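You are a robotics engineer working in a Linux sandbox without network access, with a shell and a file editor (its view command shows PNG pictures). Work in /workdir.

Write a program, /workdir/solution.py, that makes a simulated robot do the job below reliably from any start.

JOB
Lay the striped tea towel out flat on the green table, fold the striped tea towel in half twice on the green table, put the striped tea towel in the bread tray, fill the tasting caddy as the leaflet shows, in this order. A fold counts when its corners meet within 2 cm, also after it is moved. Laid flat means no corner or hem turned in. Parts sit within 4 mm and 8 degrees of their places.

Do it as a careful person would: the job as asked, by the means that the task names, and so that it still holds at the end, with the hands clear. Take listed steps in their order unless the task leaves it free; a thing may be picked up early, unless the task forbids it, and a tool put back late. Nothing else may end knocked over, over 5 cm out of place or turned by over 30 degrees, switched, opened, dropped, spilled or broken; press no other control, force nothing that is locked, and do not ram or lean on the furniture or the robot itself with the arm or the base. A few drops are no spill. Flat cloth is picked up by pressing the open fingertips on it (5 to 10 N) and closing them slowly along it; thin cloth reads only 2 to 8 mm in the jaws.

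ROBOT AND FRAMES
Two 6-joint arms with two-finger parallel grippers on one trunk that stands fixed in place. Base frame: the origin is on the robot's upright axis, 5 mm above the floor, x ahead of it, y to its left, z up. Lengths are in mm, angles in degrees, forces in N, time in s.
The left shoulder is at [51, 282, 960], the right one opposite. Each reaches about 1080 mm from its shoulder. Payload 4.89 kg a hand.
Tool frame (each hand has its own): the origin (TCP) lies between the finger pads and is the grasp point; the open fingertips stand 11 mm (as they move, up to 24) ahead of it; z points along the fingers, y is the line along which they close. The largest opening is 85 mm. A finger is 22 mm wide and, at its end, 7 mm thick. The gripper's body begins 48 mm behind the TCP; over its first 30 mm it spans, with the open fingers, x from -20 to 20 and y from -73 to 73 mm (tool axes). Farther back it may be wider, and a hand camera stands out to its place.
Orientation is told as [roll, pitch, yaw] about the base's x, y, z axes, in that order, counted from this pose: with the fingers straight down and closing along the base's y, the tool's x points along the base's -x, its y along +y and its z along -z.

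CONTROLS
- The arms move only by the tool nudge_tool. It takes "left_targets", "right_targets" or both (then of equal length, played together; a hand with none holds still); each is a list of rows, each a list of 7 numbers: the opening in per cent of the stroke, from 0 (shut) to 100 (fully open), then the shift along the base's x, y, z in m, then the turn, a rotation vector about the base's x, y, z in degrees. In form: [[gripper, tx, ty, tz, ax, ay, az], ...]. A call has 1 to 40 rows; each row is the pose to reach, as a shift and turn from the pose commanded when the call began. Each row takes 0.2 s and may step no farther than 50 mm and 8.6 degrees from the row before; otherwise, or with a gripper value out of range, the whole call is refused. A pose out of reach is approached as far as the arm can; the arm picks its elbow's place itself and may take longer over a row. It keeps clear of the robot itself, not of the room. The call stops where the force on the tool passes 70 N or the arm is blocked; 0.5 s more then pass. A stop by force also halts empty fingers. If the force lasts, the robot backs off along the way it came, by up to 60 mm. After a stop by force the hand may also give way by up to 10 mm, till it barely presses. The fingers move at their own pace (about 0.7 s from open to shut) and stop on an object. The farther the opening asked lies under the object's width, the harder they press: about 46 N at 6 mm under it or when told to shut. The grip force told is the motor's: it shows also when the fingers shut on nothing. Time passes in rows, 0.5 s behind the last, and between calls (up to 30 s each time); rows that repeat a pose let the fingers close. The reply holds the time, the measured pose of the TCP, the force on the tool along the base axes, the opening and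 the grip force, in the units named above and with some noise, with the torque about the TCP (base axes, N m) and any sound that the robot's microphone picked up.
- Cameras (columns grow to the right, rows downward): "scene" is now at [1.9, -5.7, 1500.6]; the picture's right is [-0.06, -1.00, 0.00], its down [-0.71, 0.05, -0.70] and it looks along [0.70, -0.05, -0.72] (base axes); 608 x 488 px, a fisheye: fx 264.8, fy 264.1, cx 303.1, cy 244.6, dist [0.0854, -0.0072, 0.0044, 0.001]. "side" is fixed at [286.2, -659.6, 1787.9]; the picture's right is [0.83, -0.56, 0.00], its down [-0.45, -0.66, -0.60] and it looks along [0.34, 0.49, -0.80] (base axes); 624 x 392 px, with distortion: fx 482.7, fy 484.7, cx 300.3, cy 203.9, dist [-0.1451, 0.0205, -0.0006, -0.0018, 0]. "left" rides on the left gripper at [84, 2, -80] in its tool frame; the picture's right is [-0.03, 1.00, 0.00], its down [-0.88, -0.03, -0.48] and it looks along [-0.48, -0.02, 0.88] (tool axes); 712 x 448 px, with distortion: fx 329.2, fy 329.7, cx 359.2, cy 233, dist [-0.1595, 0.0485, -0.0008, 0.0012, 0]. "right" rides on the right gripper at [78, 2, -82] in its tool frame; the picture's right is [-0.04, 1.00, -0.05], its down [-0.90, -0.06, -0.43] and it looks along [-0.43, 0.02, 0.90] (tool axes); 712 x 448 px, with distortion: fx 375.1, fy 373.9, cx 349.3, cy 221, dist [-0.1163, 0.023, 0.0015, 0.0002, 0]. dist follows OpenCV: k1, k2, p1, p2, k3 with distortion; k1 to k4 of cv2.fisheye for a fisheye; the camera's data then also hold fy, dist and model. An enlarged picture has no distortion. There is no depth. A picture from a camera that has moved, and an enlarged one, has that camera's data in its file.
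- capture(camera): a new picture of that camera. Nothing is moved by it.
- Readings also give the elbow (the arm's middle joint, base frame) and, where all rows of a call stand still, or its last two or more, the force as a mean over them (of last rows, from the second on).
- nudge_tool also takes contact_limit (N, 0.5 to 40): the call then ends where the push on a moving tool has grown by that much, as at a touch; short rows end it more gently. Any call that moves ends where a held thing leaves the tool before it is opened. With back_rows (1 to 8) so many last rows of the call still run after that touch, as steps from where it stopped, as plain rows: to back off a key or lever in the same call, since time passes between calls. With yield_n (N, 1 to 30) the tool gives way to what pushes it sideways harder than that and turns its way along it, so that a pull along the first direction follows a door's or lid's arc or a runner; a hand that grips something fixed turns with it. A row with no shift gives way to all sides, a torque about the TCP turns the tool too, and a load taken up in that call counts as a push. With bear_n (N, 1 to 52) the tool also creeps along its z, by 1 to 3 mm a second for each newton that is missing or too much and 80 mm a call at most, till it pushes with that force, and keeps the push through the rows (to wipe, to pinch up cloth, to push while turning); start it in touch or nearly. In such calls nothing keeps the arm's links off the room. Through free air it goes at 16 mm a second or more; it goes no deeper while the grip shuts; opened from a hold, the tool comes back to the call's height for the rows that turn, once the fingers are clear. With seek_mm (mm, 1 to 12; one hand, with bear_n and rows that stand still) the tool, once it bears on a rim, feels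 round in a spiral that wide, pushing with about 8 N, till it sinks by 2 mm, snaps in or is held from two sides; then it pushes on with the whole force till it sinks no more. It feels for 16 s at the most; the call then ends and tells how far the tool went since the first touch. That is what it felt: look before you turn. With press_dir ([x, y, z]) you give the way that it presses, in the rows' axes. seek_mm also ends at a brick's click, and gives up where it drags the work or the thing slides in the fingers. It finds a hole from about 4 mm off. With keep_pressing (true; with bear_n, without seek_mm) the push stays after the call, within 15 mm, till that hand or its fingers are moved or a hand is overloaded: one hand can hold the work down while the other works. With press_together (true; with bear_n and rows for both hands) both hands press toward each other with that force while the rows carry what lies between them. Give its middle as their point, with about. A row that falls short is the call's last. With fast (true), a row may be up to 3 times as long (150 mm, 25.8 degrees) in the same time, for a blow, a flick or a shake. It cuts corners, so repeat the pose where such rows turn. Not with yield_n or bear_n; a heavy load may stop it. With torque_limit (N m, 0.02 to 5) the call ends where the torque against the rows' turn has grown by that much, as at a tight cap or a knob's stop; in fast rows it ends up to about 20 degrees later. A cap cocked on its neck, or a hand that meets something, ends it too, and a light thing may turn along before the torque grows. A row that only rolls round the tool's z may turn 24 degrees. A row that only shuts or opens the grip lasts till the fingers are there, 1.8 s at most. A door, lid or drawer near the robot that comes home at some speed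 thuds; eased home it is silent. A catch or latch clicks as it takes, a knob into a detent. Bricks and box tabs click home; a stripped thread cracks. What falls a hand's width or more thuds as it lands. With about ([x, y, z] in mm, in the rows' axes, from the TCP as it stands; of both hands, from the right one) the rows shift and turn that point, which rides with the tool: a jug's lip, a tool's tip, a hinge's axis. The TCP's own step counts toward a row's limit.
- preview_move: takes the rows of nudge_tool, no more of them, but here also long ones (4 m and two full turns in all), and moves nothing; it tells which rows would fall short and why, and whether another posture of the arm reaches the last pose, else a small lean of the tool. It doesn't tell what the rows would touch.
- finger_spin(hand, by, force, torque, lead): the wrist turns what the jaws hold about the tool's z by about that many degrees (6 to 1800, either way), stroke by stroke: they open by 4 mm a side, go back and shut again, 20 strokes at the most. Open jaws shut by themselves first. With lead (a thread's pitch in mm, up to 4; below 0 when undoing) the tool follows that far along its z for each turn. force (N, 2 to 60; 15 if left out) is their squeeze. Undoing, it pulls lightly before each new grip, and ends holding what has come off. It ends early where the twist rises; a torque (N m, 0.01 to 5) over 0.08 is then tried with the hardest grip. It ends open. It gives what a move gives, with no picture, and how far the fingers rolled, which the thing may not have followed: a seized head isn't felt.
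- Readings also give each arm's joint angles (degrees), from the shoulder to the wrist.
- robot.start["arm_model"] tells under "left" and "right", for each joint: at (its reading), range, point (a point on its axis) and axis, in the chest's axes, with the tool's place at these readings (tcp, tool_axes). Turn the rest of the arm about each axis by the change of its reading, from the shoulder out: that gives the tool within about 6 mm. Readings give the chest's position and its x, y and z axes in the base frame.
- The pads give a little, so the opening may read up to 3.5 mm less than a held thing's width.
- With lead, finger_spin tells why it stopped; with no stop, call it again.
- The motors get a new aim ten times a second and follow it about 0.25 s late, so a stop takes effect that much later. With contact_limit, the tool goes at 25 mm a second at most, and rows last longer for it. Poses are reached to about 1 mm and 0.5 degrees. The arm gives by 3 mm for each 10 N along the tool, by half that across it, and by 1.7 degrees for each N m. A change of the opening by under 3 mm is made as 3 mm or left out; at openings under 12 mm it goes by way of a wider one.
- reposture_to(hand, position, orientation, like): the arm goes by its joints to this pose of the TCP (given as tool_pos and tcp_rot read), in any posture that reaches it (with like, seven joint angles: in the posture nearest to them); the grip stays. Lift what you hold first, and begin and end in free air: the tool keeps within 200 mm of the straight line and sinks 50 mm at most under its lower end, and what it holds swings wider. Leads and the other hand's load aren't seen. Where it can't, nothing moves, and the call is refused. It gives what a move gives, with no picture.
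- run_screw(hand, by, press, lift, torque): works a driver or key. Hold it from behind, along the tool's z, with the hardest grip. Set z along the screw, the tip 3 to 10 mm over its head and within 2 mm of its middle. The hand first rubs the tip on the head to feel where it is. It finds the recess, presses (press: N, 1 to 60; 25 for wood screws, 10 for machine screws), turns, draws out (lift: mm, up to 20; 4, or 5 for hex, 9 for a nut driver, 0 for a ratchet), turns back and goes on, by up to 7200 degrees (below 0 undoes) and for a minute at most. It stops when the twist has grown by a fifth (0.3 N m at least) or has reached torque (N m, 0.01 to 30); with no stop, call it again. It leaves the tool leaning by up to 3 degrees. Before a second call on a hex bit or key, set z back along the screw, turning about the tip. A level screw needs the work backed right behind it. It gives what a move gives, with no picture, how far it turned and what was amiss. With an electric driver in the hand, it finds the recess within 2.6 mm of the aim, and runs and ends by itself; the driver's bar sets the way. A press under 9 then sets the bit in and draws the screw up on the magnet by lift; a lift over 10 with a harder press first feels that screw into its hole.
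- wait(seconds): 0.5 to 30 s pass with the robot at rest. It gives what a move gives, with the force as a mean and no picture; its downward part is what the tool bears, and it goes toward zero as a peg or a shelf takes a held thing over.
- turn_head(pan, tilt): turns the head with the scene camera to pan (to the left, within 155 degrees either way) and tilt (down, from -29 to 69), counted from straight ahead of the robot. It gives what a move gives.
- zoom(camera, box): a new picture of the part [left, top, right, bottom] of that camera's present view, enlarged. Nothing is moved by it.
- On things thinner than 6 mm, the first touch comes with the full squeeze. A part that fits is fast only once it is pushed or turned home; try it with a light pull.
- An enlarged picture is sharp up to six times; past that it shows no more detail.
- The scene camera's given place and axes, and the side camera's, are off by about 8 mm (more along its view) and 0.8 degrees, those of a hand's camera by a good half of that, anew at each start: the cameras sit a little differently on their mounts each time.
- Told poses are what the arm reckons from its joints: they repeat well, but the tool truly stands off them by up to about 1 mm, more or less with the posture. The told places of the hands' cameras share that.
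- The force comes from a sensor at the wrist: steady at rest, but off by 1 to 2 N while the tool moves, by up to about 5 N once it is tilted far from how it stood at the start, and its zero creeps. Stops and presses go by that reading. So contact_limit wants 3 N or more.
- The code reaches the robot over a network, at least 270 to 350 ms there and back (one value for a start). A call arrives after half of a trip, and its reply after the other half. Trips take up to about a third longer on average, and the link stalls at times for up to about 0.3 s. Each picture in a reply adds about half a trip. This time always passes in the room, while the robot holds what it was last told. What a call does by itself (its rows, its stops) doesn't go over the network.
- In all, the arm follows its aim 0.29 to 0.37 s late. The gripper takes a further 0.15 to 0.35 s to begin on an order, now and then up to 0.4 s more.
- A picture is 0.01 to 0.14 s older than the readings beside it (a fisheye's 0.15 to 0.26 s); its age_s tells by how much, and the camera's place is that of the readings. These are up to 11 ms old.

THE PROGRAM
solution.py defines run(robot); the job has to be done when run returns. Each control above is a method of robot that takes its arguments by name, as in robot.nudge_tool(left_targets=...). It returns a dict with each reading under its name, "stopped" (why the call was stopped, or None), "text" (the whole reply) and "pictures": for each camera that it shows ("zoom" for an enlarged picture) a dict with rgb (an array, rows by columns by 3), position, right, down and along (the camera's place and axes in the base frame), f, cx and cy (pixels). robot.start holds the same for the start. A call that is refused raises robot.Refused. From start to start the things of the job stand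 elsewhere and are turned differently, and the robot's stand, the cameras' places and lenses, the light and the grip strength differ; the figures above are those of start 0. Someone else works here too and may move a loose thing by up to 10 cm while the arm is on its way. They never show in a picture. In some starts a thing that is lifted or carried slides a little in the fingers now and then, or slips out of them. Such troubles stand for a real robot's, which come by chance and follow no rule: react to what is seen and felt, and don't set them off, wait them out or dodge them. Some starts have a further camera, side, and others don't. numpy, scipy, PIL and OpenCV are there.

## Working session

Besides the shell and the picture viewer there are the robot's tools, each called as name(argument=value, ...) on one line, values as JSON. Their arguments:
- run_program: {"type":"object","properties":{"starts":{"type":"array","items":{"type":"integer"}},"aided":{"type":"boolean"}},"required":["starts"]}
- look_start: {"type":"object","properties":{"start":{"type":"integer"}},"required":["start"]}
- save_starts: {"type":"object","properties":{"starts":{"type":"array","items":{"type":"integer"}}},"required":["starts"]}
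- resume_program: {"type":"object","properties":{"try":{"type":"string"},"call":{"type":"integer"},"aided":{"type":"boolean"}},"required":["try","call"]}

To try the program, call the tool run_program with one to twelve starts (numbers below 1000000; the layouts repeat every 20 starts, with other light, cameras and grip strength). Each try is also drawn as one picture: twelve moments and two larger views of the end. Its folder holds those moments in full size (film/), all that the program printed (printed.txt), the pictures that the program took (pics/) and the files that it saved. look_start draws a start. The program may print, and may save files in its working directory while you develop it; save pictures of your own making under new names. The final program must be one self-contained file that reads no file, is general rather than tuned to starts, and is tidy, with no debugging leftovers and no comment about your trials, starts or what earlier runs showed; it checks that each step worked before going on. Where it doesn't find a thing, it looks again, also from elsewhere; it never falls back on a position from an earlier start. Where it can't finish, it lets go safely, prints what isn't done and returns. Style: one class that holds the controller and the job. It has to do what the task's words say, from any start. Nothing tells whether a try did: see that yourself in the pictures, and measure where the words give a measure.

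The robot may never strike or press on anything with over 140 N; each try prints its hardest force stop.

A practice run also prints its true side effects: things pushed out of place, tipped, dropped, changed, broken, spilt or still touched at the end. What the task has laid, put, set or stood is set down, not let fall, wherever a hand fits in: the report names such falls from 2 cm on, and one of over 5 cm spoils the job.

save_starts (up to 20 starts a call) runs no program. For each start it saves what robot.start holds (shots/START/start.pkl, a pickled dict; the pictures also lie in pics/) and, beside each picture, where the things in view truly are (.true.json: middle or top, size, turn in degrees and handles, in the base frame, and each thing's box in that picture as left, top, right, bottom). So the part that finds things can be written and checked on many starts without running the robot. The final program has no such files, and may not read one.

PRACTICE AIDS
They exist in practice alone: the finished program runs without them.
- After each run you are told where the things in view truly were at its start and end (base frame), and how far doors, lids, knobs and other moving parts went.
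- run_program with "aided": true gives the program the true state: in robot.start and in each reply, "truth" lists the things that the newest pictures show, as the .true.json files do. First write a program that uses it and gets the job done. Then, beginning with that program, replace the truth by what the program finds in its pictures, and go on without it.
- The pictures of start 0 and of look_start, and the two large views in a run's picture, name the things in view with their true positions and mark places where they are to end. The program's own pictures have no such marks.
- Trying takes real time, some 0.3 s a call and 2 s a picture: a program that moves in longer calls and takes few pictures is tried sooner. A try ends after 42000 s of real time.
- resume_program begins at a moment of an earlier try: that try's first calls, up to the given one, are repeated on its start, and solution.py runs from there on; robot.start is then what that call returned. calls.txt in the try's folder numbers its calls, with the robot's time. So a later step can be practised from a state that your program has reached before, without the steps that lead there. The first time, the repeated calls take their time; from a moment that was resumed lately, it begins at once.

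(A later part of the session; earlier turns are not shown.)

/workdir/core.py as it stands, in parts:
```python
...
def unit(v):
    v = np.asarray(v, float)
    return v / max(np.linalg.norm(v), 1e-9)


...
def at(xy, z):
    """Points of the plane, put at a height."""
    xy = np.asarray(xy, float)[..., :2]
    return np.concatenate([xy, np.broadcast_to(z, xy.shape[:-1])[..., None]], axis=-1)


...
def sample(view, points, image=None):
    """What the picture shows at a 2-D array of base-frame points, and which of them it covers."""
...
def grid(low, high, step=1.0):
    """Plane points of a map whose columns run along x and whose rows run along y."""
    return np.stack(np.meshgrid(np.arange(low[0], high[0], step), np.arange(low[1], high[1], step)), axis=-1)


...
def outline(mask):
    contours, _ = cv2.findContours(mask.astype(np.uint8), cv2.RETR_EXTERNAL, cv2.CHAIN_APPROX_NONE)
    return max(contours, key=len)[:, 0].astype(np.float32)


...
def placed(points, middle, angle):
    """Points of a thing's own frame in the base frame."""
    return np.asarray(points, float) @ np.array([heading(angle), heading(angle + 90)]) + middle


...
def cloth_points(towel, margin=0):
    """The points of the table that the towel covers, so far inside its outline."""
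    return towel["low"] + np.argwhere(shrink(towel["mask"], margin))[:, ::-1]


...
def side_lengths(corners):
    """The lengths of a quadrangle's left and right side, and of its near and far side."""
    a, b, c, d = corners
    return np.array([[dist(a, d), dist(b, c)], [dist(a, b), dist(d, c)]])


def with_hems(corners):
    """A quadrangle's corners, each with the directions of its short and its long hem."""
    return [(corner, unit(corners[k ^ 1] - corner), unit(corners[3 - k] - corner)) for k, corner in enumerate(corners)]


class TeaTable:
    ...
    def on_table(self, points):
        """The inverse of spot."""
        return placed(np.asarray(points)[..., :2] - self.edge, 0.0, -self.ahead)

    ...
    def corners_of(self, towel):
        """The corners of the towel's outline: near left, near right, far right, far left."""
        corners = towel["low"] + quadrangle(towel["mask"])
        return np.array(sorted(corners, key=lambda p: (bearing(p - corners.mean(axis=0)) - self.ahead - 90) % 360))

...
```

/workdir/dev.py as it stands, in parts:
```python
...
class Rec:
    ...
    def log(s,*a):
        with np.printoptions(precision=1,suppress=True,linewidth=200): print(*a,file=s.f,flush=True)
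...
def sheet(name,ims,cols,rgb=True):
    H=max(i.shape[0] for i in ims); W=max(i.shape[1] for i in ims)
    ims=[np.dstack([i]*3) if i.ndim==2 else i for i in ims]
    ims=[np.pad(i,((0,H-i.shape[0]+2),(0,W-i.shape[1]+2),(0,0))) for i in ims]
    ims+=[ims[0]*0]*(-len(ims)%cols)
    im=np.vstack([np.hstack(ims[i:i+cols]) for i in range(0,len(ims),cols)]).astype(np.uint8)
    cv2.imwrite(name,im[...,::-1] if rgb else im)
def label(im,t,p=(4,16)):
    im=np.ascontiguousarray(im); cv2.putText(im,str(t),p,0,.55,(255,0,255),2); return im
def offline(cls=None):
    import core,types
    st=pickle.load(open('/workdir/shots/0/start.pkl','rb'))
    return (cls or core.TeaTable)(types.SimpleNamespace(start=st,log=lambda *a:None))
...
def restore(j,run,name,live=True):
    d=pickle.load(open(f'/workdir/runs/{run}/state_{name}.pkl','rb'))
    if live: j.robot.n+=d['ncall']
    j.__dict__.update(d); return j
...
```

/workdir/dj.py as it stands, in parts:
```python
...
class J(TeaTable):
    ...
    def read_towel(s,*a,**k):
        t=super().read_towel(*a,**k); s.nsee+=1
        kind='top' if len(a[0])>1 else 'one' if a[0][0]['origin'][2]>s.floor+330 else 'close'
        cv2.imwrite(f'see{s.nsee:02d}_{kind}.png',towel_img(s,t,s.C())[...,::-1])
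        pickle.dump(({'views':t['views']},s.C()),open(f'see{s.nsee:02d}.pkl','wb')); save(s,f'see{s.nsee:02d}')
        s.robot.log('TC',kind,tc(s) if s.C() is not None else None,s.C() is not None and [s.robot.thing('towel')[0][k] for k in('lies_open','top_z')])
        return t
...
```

```bash
cd /workdir && cat f1.py; python3 f1.py 058 055 051 052 053 054 056 057 2>&1 | cut -c1-260; ls runs | tail -50 | tr '\n' ' '; cat t37.py t38.py
```

```text
import sys,glob,numpy as np
np.set_printoptions(precision=0,suppress=True)
I=lambda v:' '.join(f'{int(round(x)):4d}' for x in np.ravel(v))
for d in sorted(sum((glob.glob('runs/'+a+'*') for a in sys.argv[1:]),[])):
    st=0; g=[]
    try: F=open(d+'/log.txt')
    except: continue
    for l in F:
        if l.startswith('STATE'): see=l.split()[1]
        if l.startswith('TC top') and '[[' in l:
            tc=np.array(eval(l[7:].split(']]')[0]+']]'),float)
            if st and np.linalg.norm(tc[0]-tc[3])<100:
                o=[]
                for a,c in sorted(((0,3),(1,2)),key=lambda p:-b[p[0],1]):
                    n,f=(a,c) if b[a,0]<b[c,0] else (c,a)
                    o.append(f'[{I(b[n,[0,2]])} {I(b[f,[0,2]])} ->{I(tc[n]-tc[f])}]')
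                print(d[5:],see,*o,g,end=' '); st=-1
            else: st=0
            b=tc; g=[]
        if l.startswith('DBG pinched'): g+=eval(l[12:])
        if l.startswith('>> halve'): st=1
        if st==-1 and l.startswith('DBG spread?'): S=eval(l[12:]); print(S[0],S[3],end=' ')
        if st==-1 and l.startswith(('DBG folded','END')): print(l[11:].split(']')[0]); st=0
051_start45 see20 [   5    3  416    2 ->   0   -4    2] [  17    2  423   11 ->   1   -3    1] [[2.0, 2.0]] [[0.2, -1.6, 3.3, 0.4
051_start45 see22 [  45    4   45    2 ->  18    3    0] [  44    2   45    3 ->  -2   -7   -5] [[3.6, 4.3]] [[1.3, 4.4, 8.8, -6.2
051_start46 see22 [  22    2  433    2 ->   5   -2    4] [  19    5  427    4 ->   2   -2    3] [[1.9, 2.9]] [[1.7, 0.7, 4.1, 4.2
051_start46 see24 [  40    3   45    7 -> -17    0    0] [  42    3   44    6 -> -18  -13   -8] [[3.6, 3.1]] [[7.1, 3.9, 8.2, -1.5
051_start53 see18 [  14    1  423    1 ->   0   -1    2] [  12    3  423    4 ->   2   -2    4] [[2.1, 2.1]] [[0.7, -1.3, 7.2, 0.3
051_start53 see20 [  46    1   46    3 -> -18   15   -3] [  45    1   47    5 ->  -3    0    2] [[2.7, 3.6]] [[6.0, 7.5, 8.1, -9.3
051_start54 see21 [  15    1  427    9 ->   0    3    3] [  21    1  424    9 ->  -3    7    7] [[2.9, 6.0]] [[2.5, 2.1, 8.8, 2.9
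051_start54 see23 [  42    1   42    4 ->  -6  -14    5] [  45    8   48    1 ->  31   19   -1] [[2.9, 4.0]] [[23.6, 1.4, 10.1, -6.5
051_start54 see43 [  10    1  415    5 ->  -2    4    1] [  15    2  429    3 ->   2   -2    3] [[2.3, 2.9]] [[-24.2, -21.7, -32.4, -30.4
055_start55 see25 [  25    4  430    7 ->   0    0    6] [  28    1  440    1 ->   0    0    1] [[2.1, 2.1]] [206.5, 207.2] 0.25 [[-0.3, 0.5, 0.5, 3.5
055_start56 see26 [  26   17  430    3 ->   4   -1   13] [  22    1  435    6 ->  -4    9    1] [[1.9, 1.9]] 055_start56 see27 [  46    3   50   16 ->  -3    2  -13] [  42    2   46    1 ->  -3    9    1] [] [203.9, 206.8] 0.28 [[-2.8, 0.1, 3.3, 7.0
055_start57 see20 [ -15   -7  398    0 ->   0   16    0] [ -17  -17  382    7 -> -36   24   -3] [[2.0, 2.0]] [204.8, 211.8] 0.31 [[2.1, 9.2, 12.7, -0.9
055_start60 see25 [  17    1  431    7 ->   0    2    2] [  28    1  431    4 ->   4    8    1] [[2.7, 1.9]] [209.1, 209.0] 0.19 [[1.2, 1.1, 0.1, 3.6
058_start61 see22 [  28    8  428   18 ->  -2    8    7] [  26    2  427    2 ->   6    6    2] [[2.5, 2.0]] [209.5, 202.1] 0.61 [[9.2, 11.0
058_start62 see19 [  30    5  435    2 ->   9    0    3] [  22    2  421   14 ->  -2    0    6] [[2.4, 6.0]] [206.2, 207.3] 0.33 [[5.4, 7.4
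058_start63 see32 [  24    2  438    4 ->   3   -3    4] [  23    1  423    2 ->   1   -6    1] [[2.9, 2.4]] [208.0, 208.2] 0.33 [[6.5, 10.3
058_start64 see25 [ -17   10  394    0 ->  -1   -7    0] [ -17   12  392    4 ->   2    9   16] [[2.8, 7.1]] [206.6, 206.6] 0.46 [[2.4, 9.1
058_start65 see33 [  39   14  437    1 ->   3    1    3] [  14    1  424    1 ->  -1    1    1] [[2.1, 2.1]] [202.4, 207.2] 0.29 [[9.0, 4.3
058_start66 see11 [  25    5  435    2 ->   0   10   10] [  22    1  428    1 ->   4   -1    2] [[2.5, 2.1]] [207.7, 207.2] 0.26 [[8.9, 5.6
058_start67 see40 [  16    7  414    1 ->  30    6    5] [   1   -1  403    1 ->  -4   12   -1] [[2.4, 1.9]] [217.8, 204.6] 0.41 [[14.6, 14.2
058_start67 see62 [   7   13  408    1 ->  25   -1   17] [  -6   -3  401    1 ->  -1    9    1] [[1.9, 1.9]] [205.6, 208.0] 0.49 [[4.7, 7.9
058_start68 see35 [  29   15  423    3 ->   7   -6   19] [  16    1  424    5 ->   2   10    2] [[3.2, 2.1]] [204.9, 203.5] 0.36 [[10.4, 12.2
058_start68 see64 [  21   22  421    2 ->   7   -6   18] [  22    1  419    4 ->   3   -3    1] [[2.1, 2.1]] [204.4, 204.8] 0.3 [[9.5, 10.9
058_start70 see13 [  23    1  439    1 ->   2   -3    2] [  28    2  432    8 ->   4    0    4] [[4.0, 5.1]] [208.2, 207.3] 0.24 [[8.1, 9.5
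041_start42 041_start43 041_start44 041_start47 042_start40 042_start41 042_start42 042_start43 042_start44 042_start47 043_start43 044_start43 045_start43 046_start43 047_start43 048_start43 049_start43 050_start45 050_start46 050_start48 050_start49 050_start50 050_start51 051_start45 051_start46 051_start49 051_start52 051_start53 051_start54 052_start53 053_start53 054_start53 055_start55 055_start56 055_start57 055_start58 055_start59 055_start60 056_start53 057_start53 058_start61 058_start62 058_start63 058_start64 058_start65 058_start66 058_start67 058_start68 058_start69 058_start70 from dj import *
ims=[]

for run,s in (a.split(":") for a in sys.argv[1:]):
    j=offline(J); restore(j,run,s,False)
    t,C=pickle.load(open(f'runs/{run}/{s}.pkl','rb'))
    P=placed(grid((-40,j.bed-190),(450,j.bed+200),1.0),j.edge,j.ahead)
    for v in t['views']:
        im=sample(v,at(P,j.floor+3))[0].copy()
        for k,c in enumerate(C):
            q=(j.on_table(c)-[-40,j.bed-190]).astype(int); cv2.circle(im,tuple(q),2,(0,0,255),-1)
        ims.append(label(im,run[4:]+s))
sheet('v/a.png',ims,4)
from dj import *
for run,s in (a.split(":") for a in sys.argv[1:]):
    j=offline(); restore(j,run,s,False)
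    t,C=pickle.load(open(f'runs/{run}/{s}.pkl','rb')); t=j.read_towel(t['views'])
    hand=OTHER[j.holders()[0]]; held=j.hold(OTHER[hand]); print(run,s,hand,'bed',round(j.bed),'held',j.on_table(held).round(),held[2:].round())
    for tip in t['tips']:
        if (held[:2]-tip['point'])@heading(j.ahead)>100 and abs(wrap(tip['inward']-j.ahead))<75:
            spot=tip['point']+54*heading(tip['inward']); spin=np.clip(wrap(j.ahead-tip['inward']),-50,50); yaw=j.ahead-SIDE[hand]*90-spin
            other=j.balls(OTHER[hand],*j.aim[OTHER[hand]],0.0)
            poses=[j.fingertips(spot,h,attitude(yaw+u),24.) for h in (2,130) for u in (0,spin)]
            print('  ',j.on_table(tip['point']).round(),round(tip['likeness'],2),round(spin),'slack',round(j.slack(hand,*poses[0][:2])),'clear',round(j.clearance(j.room_map(j.relief(j.parts)),j.balls(hand,*poses[0]))),'gaps',[round(ball_gap(j.balls(hand,*p),other)) for p in poses])
```

```bash
cd /workdir && cat > t39.py <<'E'
from dj import *
np.set_printoptions(precision=0,suppress=True,linewidth=200)
def snug(j,t,a=6,b=32):
    t={**t,'mask':t['mask']&(j.on_table(grid(t['low'],t['low']+659.5))[...,0]>6)}
    P=cloth_points(t); out=[]
    for c,hem,side in with_hems(j.corners_of(t)):
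        u,v=np.linalg.solve(np.array([hem,side]).T,(P-c).T)
        du=40-np.sum((u<40)&(v>a)&(v<b))/(b-a); dv=40-np.sum((v<40)&(u>a+du)&(u<b+du))/(b-a)
        du=40-np.sum((u<40)&(v>a+dv)&(v<b+dv))/(b-a)
        out.append(c+du*hem+dv*side)
    return np.array(out)
def load(run,s):
    j=offline(); restore(j,run,s,False); t,C=pickle.load(open(f'runs/{run}/{s}.pkl','rb')); return j,j.read_towel(t['views']),np.c_[j.on_table(C),C[:,2]-j.floor]
ims=[]
for d in sorted(sum((glob.glob('runs/'+a+'*') for a in sys.argv[1:]),[])):
    first=None
    for l in open(d+'/log.txt'):
        if l.startswith('STATE'): see=l.split()[1]
        if l.startswith('>> halve'): first=None
        if l.startswith('DBG ends'): first=first or see; last=see
        if l.startswith('DBG down') and first:
            j,t,C0=load(d[5:],first); L=side_lengths(j.corners_of(t))[0]; L2=side_lengths(snug(j,t))[0]
            j,t,C=load(d[5:],last); top=C[:,0]<100
            print(d[5:],last,'true near',C[top].ravel(),'far',C[~top].ravel())
            for name,Q,l in (('line',j.corners_of(t),L),('snug',snug(j,t),L2)):
                Q=j.on_table(Q); fars=Q[[3,2]]; nears=np.array([f+k*unit(n-f) for n,f,k in zip(Q,fars,l)])
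                print('   ',name,'len',l,'near err',nears[0]-C[top,:2].mean(0),'far err',fars[0]-C[~top,:2].mean(0),'aside',(fars-nears)[:,1],'true',round(C[~top,1].mean()-C[top,1].mean()),'land err',round(fars[0,0]-C[~top,0].mean()+nears[0,0]-C[top,0].mean()))
            P=placed(grid((-40,j.bed-140),(300,j.bed+140),1.0),j.edge,j.ahead)
            im=sample(t['views'][0],at(P,j.floor+5))[0].copy(); px=lambda p:tuple((p[:2]-[-40,j.bed-140]).astype(int))
            for p in j.on_table(t['low']+outline(t['mask']))[::3]: cv2.circle(im,px(p),0,(255,255,0),-1)
            for c in C: cv2.circle(im,px(c),2,(0,0,255),-1)
            for c in (*nears,*fars): cv2.circle(im,px(c),3,(0,0,0),1)
            ims.append(label(im,d[9:]+last))
sheet('v/a.png',ims,4)
E
python3 t39.py 058 055
```

```text
055_start55 see28 true near [-22.  53. -12. -20.  54. -15.] far [267.  46.   7. 267.  46.   1.]
    line len [287. 292.] near err [1. 5.] far err [0. 4.] aside [-9. -7.] true -8 land err 1
    snug len [289. 291.] near err [-0.  5.] far err [1. 3.] aside [-10.  -6.] true -8 land err 1
055_start56 see33 true near [-16.  53. -12. -20.  48. -21.] far [252.  47.  11. 250.  50.   2.]
    line len [271. 298.] near err [2. 1.] far err [ 4. -1.] aside [-5.  5.] true -2 land err 6
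    snug len [274. 299.] near err [0. 2.] far err [ 4. -0.] aside [-4.  5.] true -2 land err 4
055_start57 see25 true near [-11.  82. -15. -18.  48. -38.] far [263.  78.   0. 248.  77.   0.]
    line len [297. 279.] near err [-18.  17.] far err [10.  1.] aside [-5. -7.] true 12 land err -8
    snug len [291. 281.] near err [-8. 17.] far err [13.  1.] aside [-4. -2.] true 12 land err 4
055_start60 see27 true near [-14.  65.  -5. -23.  70. -10.] far [271.  67.   3. 270.  67.   1.]
    line len [294. 298.] near err [-3.  6.] far err [2. 2.] aside [-5. -7.] true -1 land err -1
    snug len [297. 300.] near err [-4.  7.] far err [4. 2.] aside [-5. -4.] true -1 land err 0
058_start61 see24 true near [-18.  65.  -0. -24.  71.  -5.] far [265.  72.   9. 258.  70.   2.]
    line len [293. 298.] near err [-3.  2.] far err [7. 1.] aside [ 1. -3.] true 3 land err 4
    snug len [294. 299.] near err [-6.  3.] far err [6. 1.] aside [ 1. -1.] true 3 land err 0
058_start62 see21 true near [-16.  50.  -3. -15.  55.   7.] far [271.  56.   5. 271.  48.   7.]
    line len [294. 298.] near err [-9.  5.] far err [-2.  4.] aside [-2.  6.] true -1 land err -11
    snug len [297. 300.] near err [-9.  5.] far err [1. 4.] aside [-1.  6.] true -1 land err -8
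058_start63 see34 true near [-12.  88.  -5. -16.  89.  -5.] far [274.  90.   1. 272.  87.   5.]
    line len [302. 299.] near err [-10.  11.] far err [4. 2.] aside [-9.  1.] true 0 land err -6
    snug len [302. 300.] near err [-10.   7.] far err [4. 3.] aside [-5.  3.] true 0 land err -6
058_start64 see27 true near [-17.  66.  -8. -11.  65.  15.] far [268.  63.  16. 262.  64.  16.]
    line len [295. 299.] near err [-9.  1.] far err [7. 4.] aside [1. 0.] true -2 land err -2
    snug len [296. 301.] near err [-8.  3.] far err [8. 3.] aside [-2.  1.] true -2 land err 0
058_start65 see35 true near [-15.  35.  -4. -14.  36.  -2.] far [268.  24.  12. 269.  20.  15.]
    line len [293. 298.] near err [-7.  7.] far err [ 3. 11.] aside [-9.  7.] true -14 land err -4
    snug len [290. 298.] near err [-5.  3.] far err [ 2. 10.] aside [-6.  6.] true -14 land err -4
058_start66 see13 true near [-21.  93.  -1. -20.  98.  -2.] far [271.  95.  10. 261.  96.   1.]
    line len [297. 300.] near err [-4.  0.] far err [ 6. -1.] aside [-1.  0.] true 0 land err 2
    snug len [301. 303.] near err [-8.  3.] far err [ 6. -0.] aside [-3. -0.] true 0 land err -2
058_start67 see64 true near [-10.  52.  -1. -19.  51.  -7.] far [268.  27.  18. 271.  52.   1.]
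    line len [296. 294.] near err [-9.  5.] far err [ 3. 15.] aside [-2.  7.] true -12 land err -7
    snug len [295. 296.] near err [-8.  6.] far err [ 2. 12.] aside [-5.  8.] true -12 land err -5
058_start68 see66 true near [-19.  92.  -5. -17.  96.  -5.] far [267.  95.  21. 273. 100.   4.]
    line len [296. 296.] near err [-5. 12.] far err [3. 2.] aside [-6.  3.] true 3 land err -2
    snug len [296. 296.] near err [-5.  9.] far err [3. 2.] aside [-3.  3.] true 3 land err -2
058_start70 see15 true near [-12.  74. -10. -18.  73.   2.] far [273.  78.   1. 270.  75.   3.]
    line len [298. 301.] near err [-8. 13.] far err [3. 1.] aside [-8.  7.] true 3 land err -5
    snug len [298. 300.] near err [-7.  9.] far err [4. 1.] aside [-5.  7.] true 3 land err -4
```

View /workdir/v/a.png

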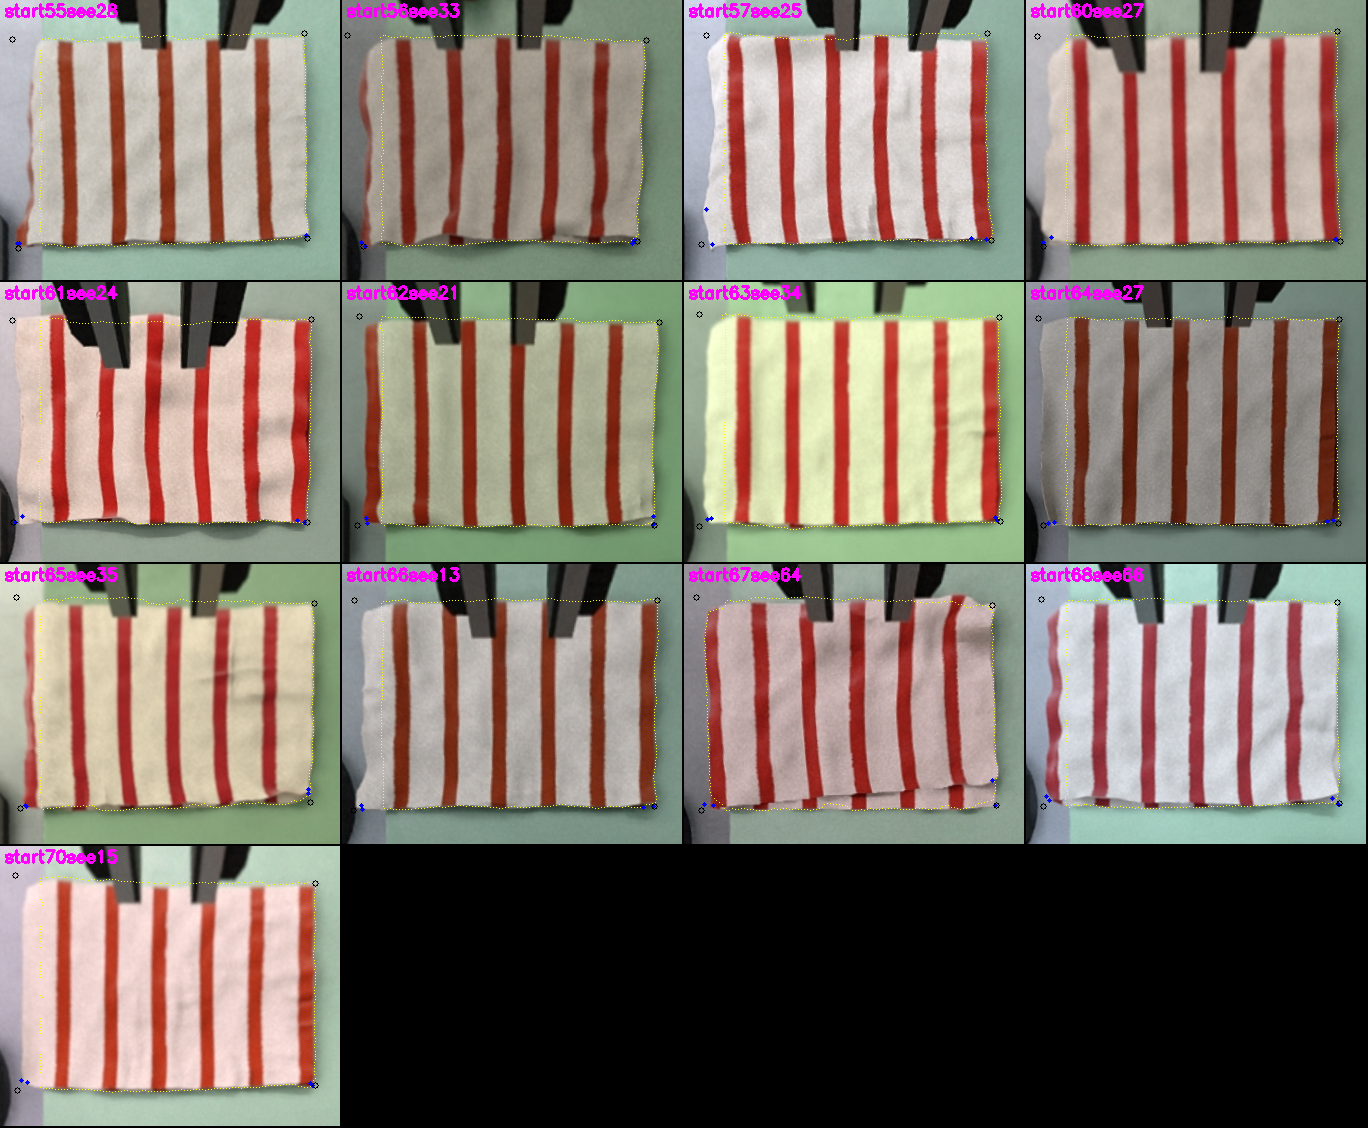

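```bash
cd /workdir; cat story.py; tail -c 1500 runs/058_start61/printed.txt; ls runs/058_start61 | grep -v "^s" 
```

```text
#!/usr/bin/env python3
import sys,glob,re
for d in sorted(glob.glob('runs/'+sys.argv[1]+'*')):
    out=[]
    for l in open(d+'/log.txt'):
        if l.startswith('STATE see'): out.append('['+l.split()[1][3:]+']')
        elif l.startswith('DBG') and l.split()[1] not in sys.argv[2:]:
            if l.split()[1]!='spread?' or float(re.findall(r'-?\d+\.?\d*',l)[0])>330 and float(re.findall(r'-?\d+\.?\d*',l)[2])>230: out.append(l.split()[1]+':'+'/'.join(x if abs(float(x))<10 else str(round(float(x))) for x in re.findall(r'-?\d+\.?\d*',l)[:3 if 'taut' in l else 8]))
        elif l.startswith('>>') and l.split()[1] not in('plan_carry','spot_part','survey','is_spread'):
            r=l.rsplit('= ',1)[1].split()[0]
            if (r!='True' or l.split()[1] in('trail','shift_tray','put_in_tray')) and (l.split()[1],r)!=('shift_tray','False'): out.append(l.split()[1]+{'None':'','True':'','False':'=F'}.get(r,'='+r.split('.')[0]))
        elif 'TXT' in l and 'TXT stops so far' not in l: out.append(l.split()[0]+' '+l.split('TXT')[1][:70])
        elif 'STOP' in l and 'contact_limit' not in l: out.append(l.split()[0]+' '+l.split('STOP')[1].strip()[:60])
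        if l.startswith('#'): last=l.split()[3]
    s=' '.join(out); s=re.sub(r'(\[\d+\] )+(\[\d+\])',r'\2',s)
    print(d[5:],last,s,'\n')
calls.txt
film
film.png
log.txt
pics
printed.txt
replies.pkl
```

```bash
cd /workdir && python3 - <<'E'
import json,glob
f=sorted(glob.glob('shots/0/pics/*.true.json'))[0]
for t in json.load(open(f)):
    if 'towel' in str(t)[:80] or 'tray' in str(t)[:80]: print(t)
E
grep -c "" runs/058*/log.txt; for d in runs/058*; do echo $d $(grep -c ">> unfurl" $d/log.txt) $(grep -c ">> lay_out" $d/log.txt) $(grep -c ">> take_tip" $d/log.txt) $(grep ">> take_tip" $d/log.txt | grep -c "= None") $(grep "^#" $d/log.txt | tail -1 | cut -d' ' -f1,3,4); done
```

```text
runs/058_start61/log.txt:570
runs/058_start62/log.txt:547
runs/058_start63/log.txt:786
runs/058_start64/log.txt:627
runs/058_start65/log.txt:757
runs/058_start66/log.txt:453
runs/058_start67/log.txt:1241
runs/058_start68/log.txt:1064
runs/058_start69/log.txt:192
runs/058_start70/log.txt:468
runs/058_start61 2 0 10 4 #379 t=1011.3 real=2927
runs/058_start62 1 0 7 1 #369 t=1002.7 real=3154
runs/058_start63 3 4 9 0 #504 t=1367.9 real=4285
runs/058_start64 1 2 3 0 #408 t=1013.2 real=2451
runs/058_start65 2 1 14 4 #504 t=1394.0 real=4280
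runs/058_start66 1 0 3 0 #308 t=795.3 real=1945
runs/058_start67 2 7 7 0 #776 t=2090.8 real=5201
runs/058_start68 8 0 39 24 #657 t=1767.5 real=5721
runs/058_start69 0 0 3 0 #140 t=381.2 real=1062
runs/058_start70 1 0 3 0 #319 t=832.3 real=2122
```

```bash
cd /workdir && python3 - <<'E'
from dj import *
for d in sorted(glob.glob('runs/05[058]*')):
    f=sorted(glob.glob(d+'/state_see*.pkl'))
    if f:
        s=pickle.load(open(f[-1],'rb')); print(d,round(s['bed_depth']),round(s['bed']))
E
python3 t37.py 058_start67:see40 058_start67:see62 058_start67:see41 058_start67:see63; python3 story.py 058_start67 hem? corner ends hang over rim caddy fill up pinched down taken touch tray folded | cut -c1-3000
```

```text
runs/050_start45 433 -69
runs/050_start46 437 -10
runs/050_start48 455 0
runs/050_start49 477 -28
runs/050_start50 436 -19
runs/050_start51 401 -6
runs/055_start55 473 -50
runs/055_start56 485 -54
runs/055_start57 400 -22
runs/055_start58 472 -48
runs/055_start59 427 -53
runs/055_start60 438 -32
runs/058_start61 465 -29
runs/058_start62 500 -47
runs/058_start63 456 -8
runs/058_start64 400 -35
runs/058_start65 433 -66
runs/058_start66 441 -8
runs/058_start67 413 -50
runs/058_start68 460 0
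runs/058_start69 479 -29
runs/058_start70 438 -22
058_start67 real=5201 shift_tray see_things [01] carry_part=F see_things [02] see_things [04] take_tip=right trail [05] take_tip=left taut:397/1.7/2.4 [07] take_tip=right taut:261/1.7/1.7 [09] fetch_corner=F unfurl [10] spread?:394/415/279/295/1.4/0.34/1.6 rub [11] square={'low': sweep [12] rub [13] square={'low': spread?:386/407/278/295/0.39/0.33/1.0 rub lay_out [14] rub [15] spread?:411/407/285/293/-4.14/0.31/1.6 rub [16] square={'low': sweep [17] rub [18] square={'low': spread?:395/412/279/291/1.8/0.37/1.0 rub lay_out [19] rub [20] spread?:409/416/287/289/-2.24/0.33/1.6 rub [21] square={'low': sweep [22] rub [23] square={'low': spread?:390/408/285/294/0.1/0.34/1.0 rub lay_out [24] rub [25] spread?:410/413/289/295/-2.15/0.31/1.6 rub [26] square={'low': sweep [27] rub [28] square={'low': spread?:396/412/281/291/2.23/0.35/1.1 rub lay_out [29] rub [30] spread?:407/418/291/289/-2.47/0.33/1.6 rub [31] square={'low': sweep [32] rub [33] rub [34] square={'low': spread?:398/414/287/290/0.89/0.37/1.2 rub lay_out [35] rub [36] spread?:410/415/290/295/-2.72/0.31/1.6 rub [37] square={'low': sweep [38] rub [39] square={'low': spread?:398/414/282/291/1.91/0.35/1.3 halve [41] take_tip=left trail [42] take_tip=right taut:344/1.7/1.2 [44] take_tip=left taut:397/1.7/1.2 [46] take_tip=right taut:236/1.7/1.7 [48] fetch_corner=F unfurl [49] spread?:341/357/292/295/-0.5/0.45/1.6 sweep [50] rub lay_out [51] rub [52] spread?:406/415/297/285/-1.61/0.31/1.6 rub [53] square={'low': sweep sweep [54] rub [55] rub [56] rub [57] rub [58] square={'low': spread?:409/410/297/288/-0.85/0.29/1.0 rub lay_out [59] rub [60] spread?:407/419/292/296/0.61/0.29/1.6 rub [61] square={'low': spread?:406/412/289/295/0.88/0.3/1.0 halve [62] rub [65] rub [67] put_in_tray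 fill_caddy 
```

View /workdir/v/a.png

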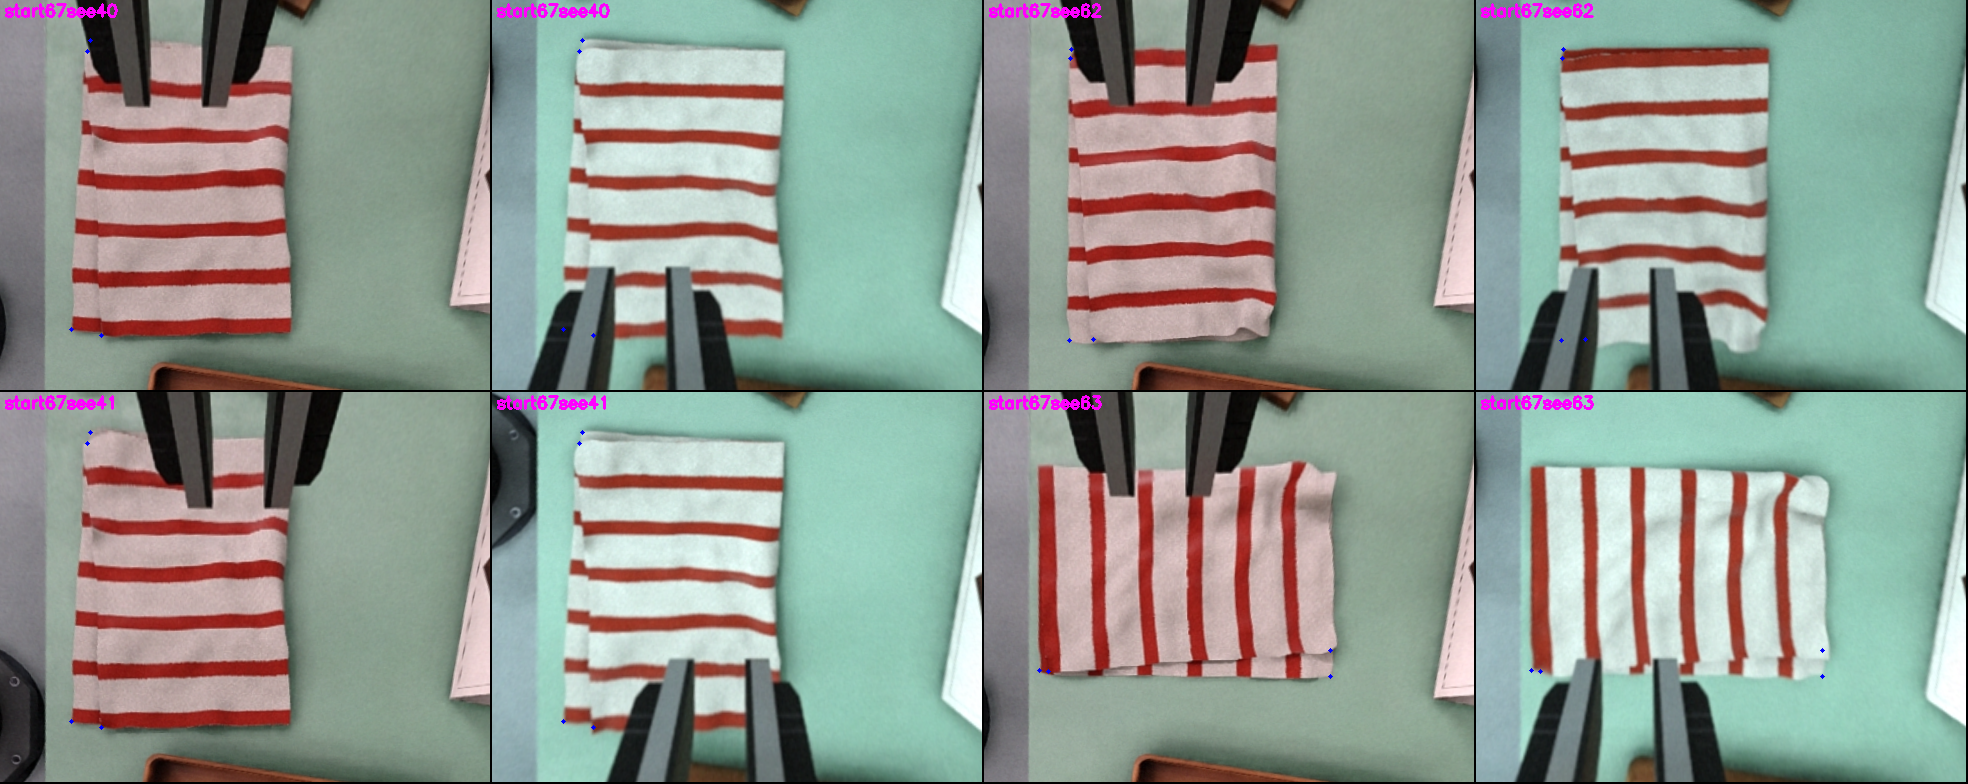

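```bash
cd /workdir && grep -E "^(TC top|STATE|DBG corner|>> sweep)" runs/058_start67/log.txt | sed -n '/see15/,/see19/p;/see35/,/see40/p;/see59/,/see62/p' | cut -c1-160; sed -i 's/for v in t\[.views.\]:/for v in t["views"][:int(os.environ.get("N",2))]:/' t37.py; N=1 python3 t37.py 058_start67:see{15,16,17,18,39,59,60,61}
```

```text
STATE see15 call 203
TC top [[3, 104, 7], [-4, -174, -6], [398, -200, 1], [411, 85, 2]] [0.95, 741.0]
STATE see16 call 210
TC top [[5, 93, 8], [-2, -188, -4], [401, -193, 1], [412, 90, 2]] [0.96, 741.0]
DBG corner [6.74, 109.74, 0.0]
DBG corner [0.29, 81.01, 12.0]
DBG corner [10.92, 130.2, 3.15]
DBG corner [4.54, 95.48, 4.0]
>> sweep [[986.0, -277.4], [0.1, 1.0], [-1.0, 0.1]] = None cpu 0.4
STATE see17 call 218
TC top [[14, 96, 7], [2, -185, 0], [409, -195, 1], [410, 90, 2]] [0.94, 746.0]
STATE see18 call 225
TC top [[15, 93, 7], [1, -185, -1], [402, -190, 1], [412, 91, 1]] [0.93, 743.0]
DBG corner [2.43, 103.71, 0.0]
DBG corner [1.92, 82.4, 13.0]
DBG corner [9.88, 129.22, 3.0]
DBG corner [6.32, 96.21, 11.0]
STATE see19 call 242
STATE see35 call 387
TC top [[2, 100, -101], [14, -178, -87], [307, -193, 1], [313, 94, 2]] [0.76, 739.0]
STATE see36 call 394
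TC top [[0, 102, 8], [2, -183, 0], [407, -192, 1], [412, 95, 2]] [0.98, 740.0]
STATE see37 call 401
TC top [[6, 96, 8], [-2, -187, -4], [402, -194, 1], [414, 94, 2]] [0.97, 739.0]
DBG corner [4.49, 106.87, 0.0]
DBG corner [0.5, 81.01, 11.0]
DBG corner [9.41, 131.35, 3.0]
DBG corner [3.11, 93.63, 4.0]
>> sweep [[986.6, -276.6], [0.1, 1.0], [-1.0, 0.1]] = None cpu 0.4
STATE see38 call 409
TC top [[14, 100, 7], [2, -185, 0], [410, -194, 1], [413, 93, 1]] [0.95, 748.0]
STATE see39 call 416
TC top [[16, 95, 7], [1, -186, -1], [403, -191, 1], [414, 94, 1]] [0.93, 744.0]
DBG corner [0.73, 101.25, 0.0]
DBG corner [2.73, 82.71, 11.0]
DBG corner [8.72, 130.35, 3.0]
DBG corner [3.9, 92.15, 11.0]
STATE see40 call 428
STATE see59 call 604
TC top [[-2, -191, -88], [-17, 90, -80], [321, 96, 1], [323, -193, 1]] [0.79, 741.0]
STATE see60 call 611
TC top [[-6, -186, -2], [4, 95, 13], [406, 97, 1], [406, -194, 1]] [0.98, 744.0]
STATE see61 call 618
TC top [[-6, -184, -3], [7, 95, 13], [408, 97, 1], [401, -193, 1]] [0.96, 744.0]
DBG corner [11.1, 113.9, 0.0]
DBG corner [4.59, 104.16, 6.15]
DBG corner [5.43, 102.59, 5.0]
DBG corner [4.58, 103.27, 6.0]
DBG corner [11.1, 113.9, 0.0]
DBG corner [4.59, 104.16, 6.15]
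DBG corner [5.43, 102.59, 5.0]
DBG corner [4.58, 103.27, 6.0]
STATE see62 call 630
```

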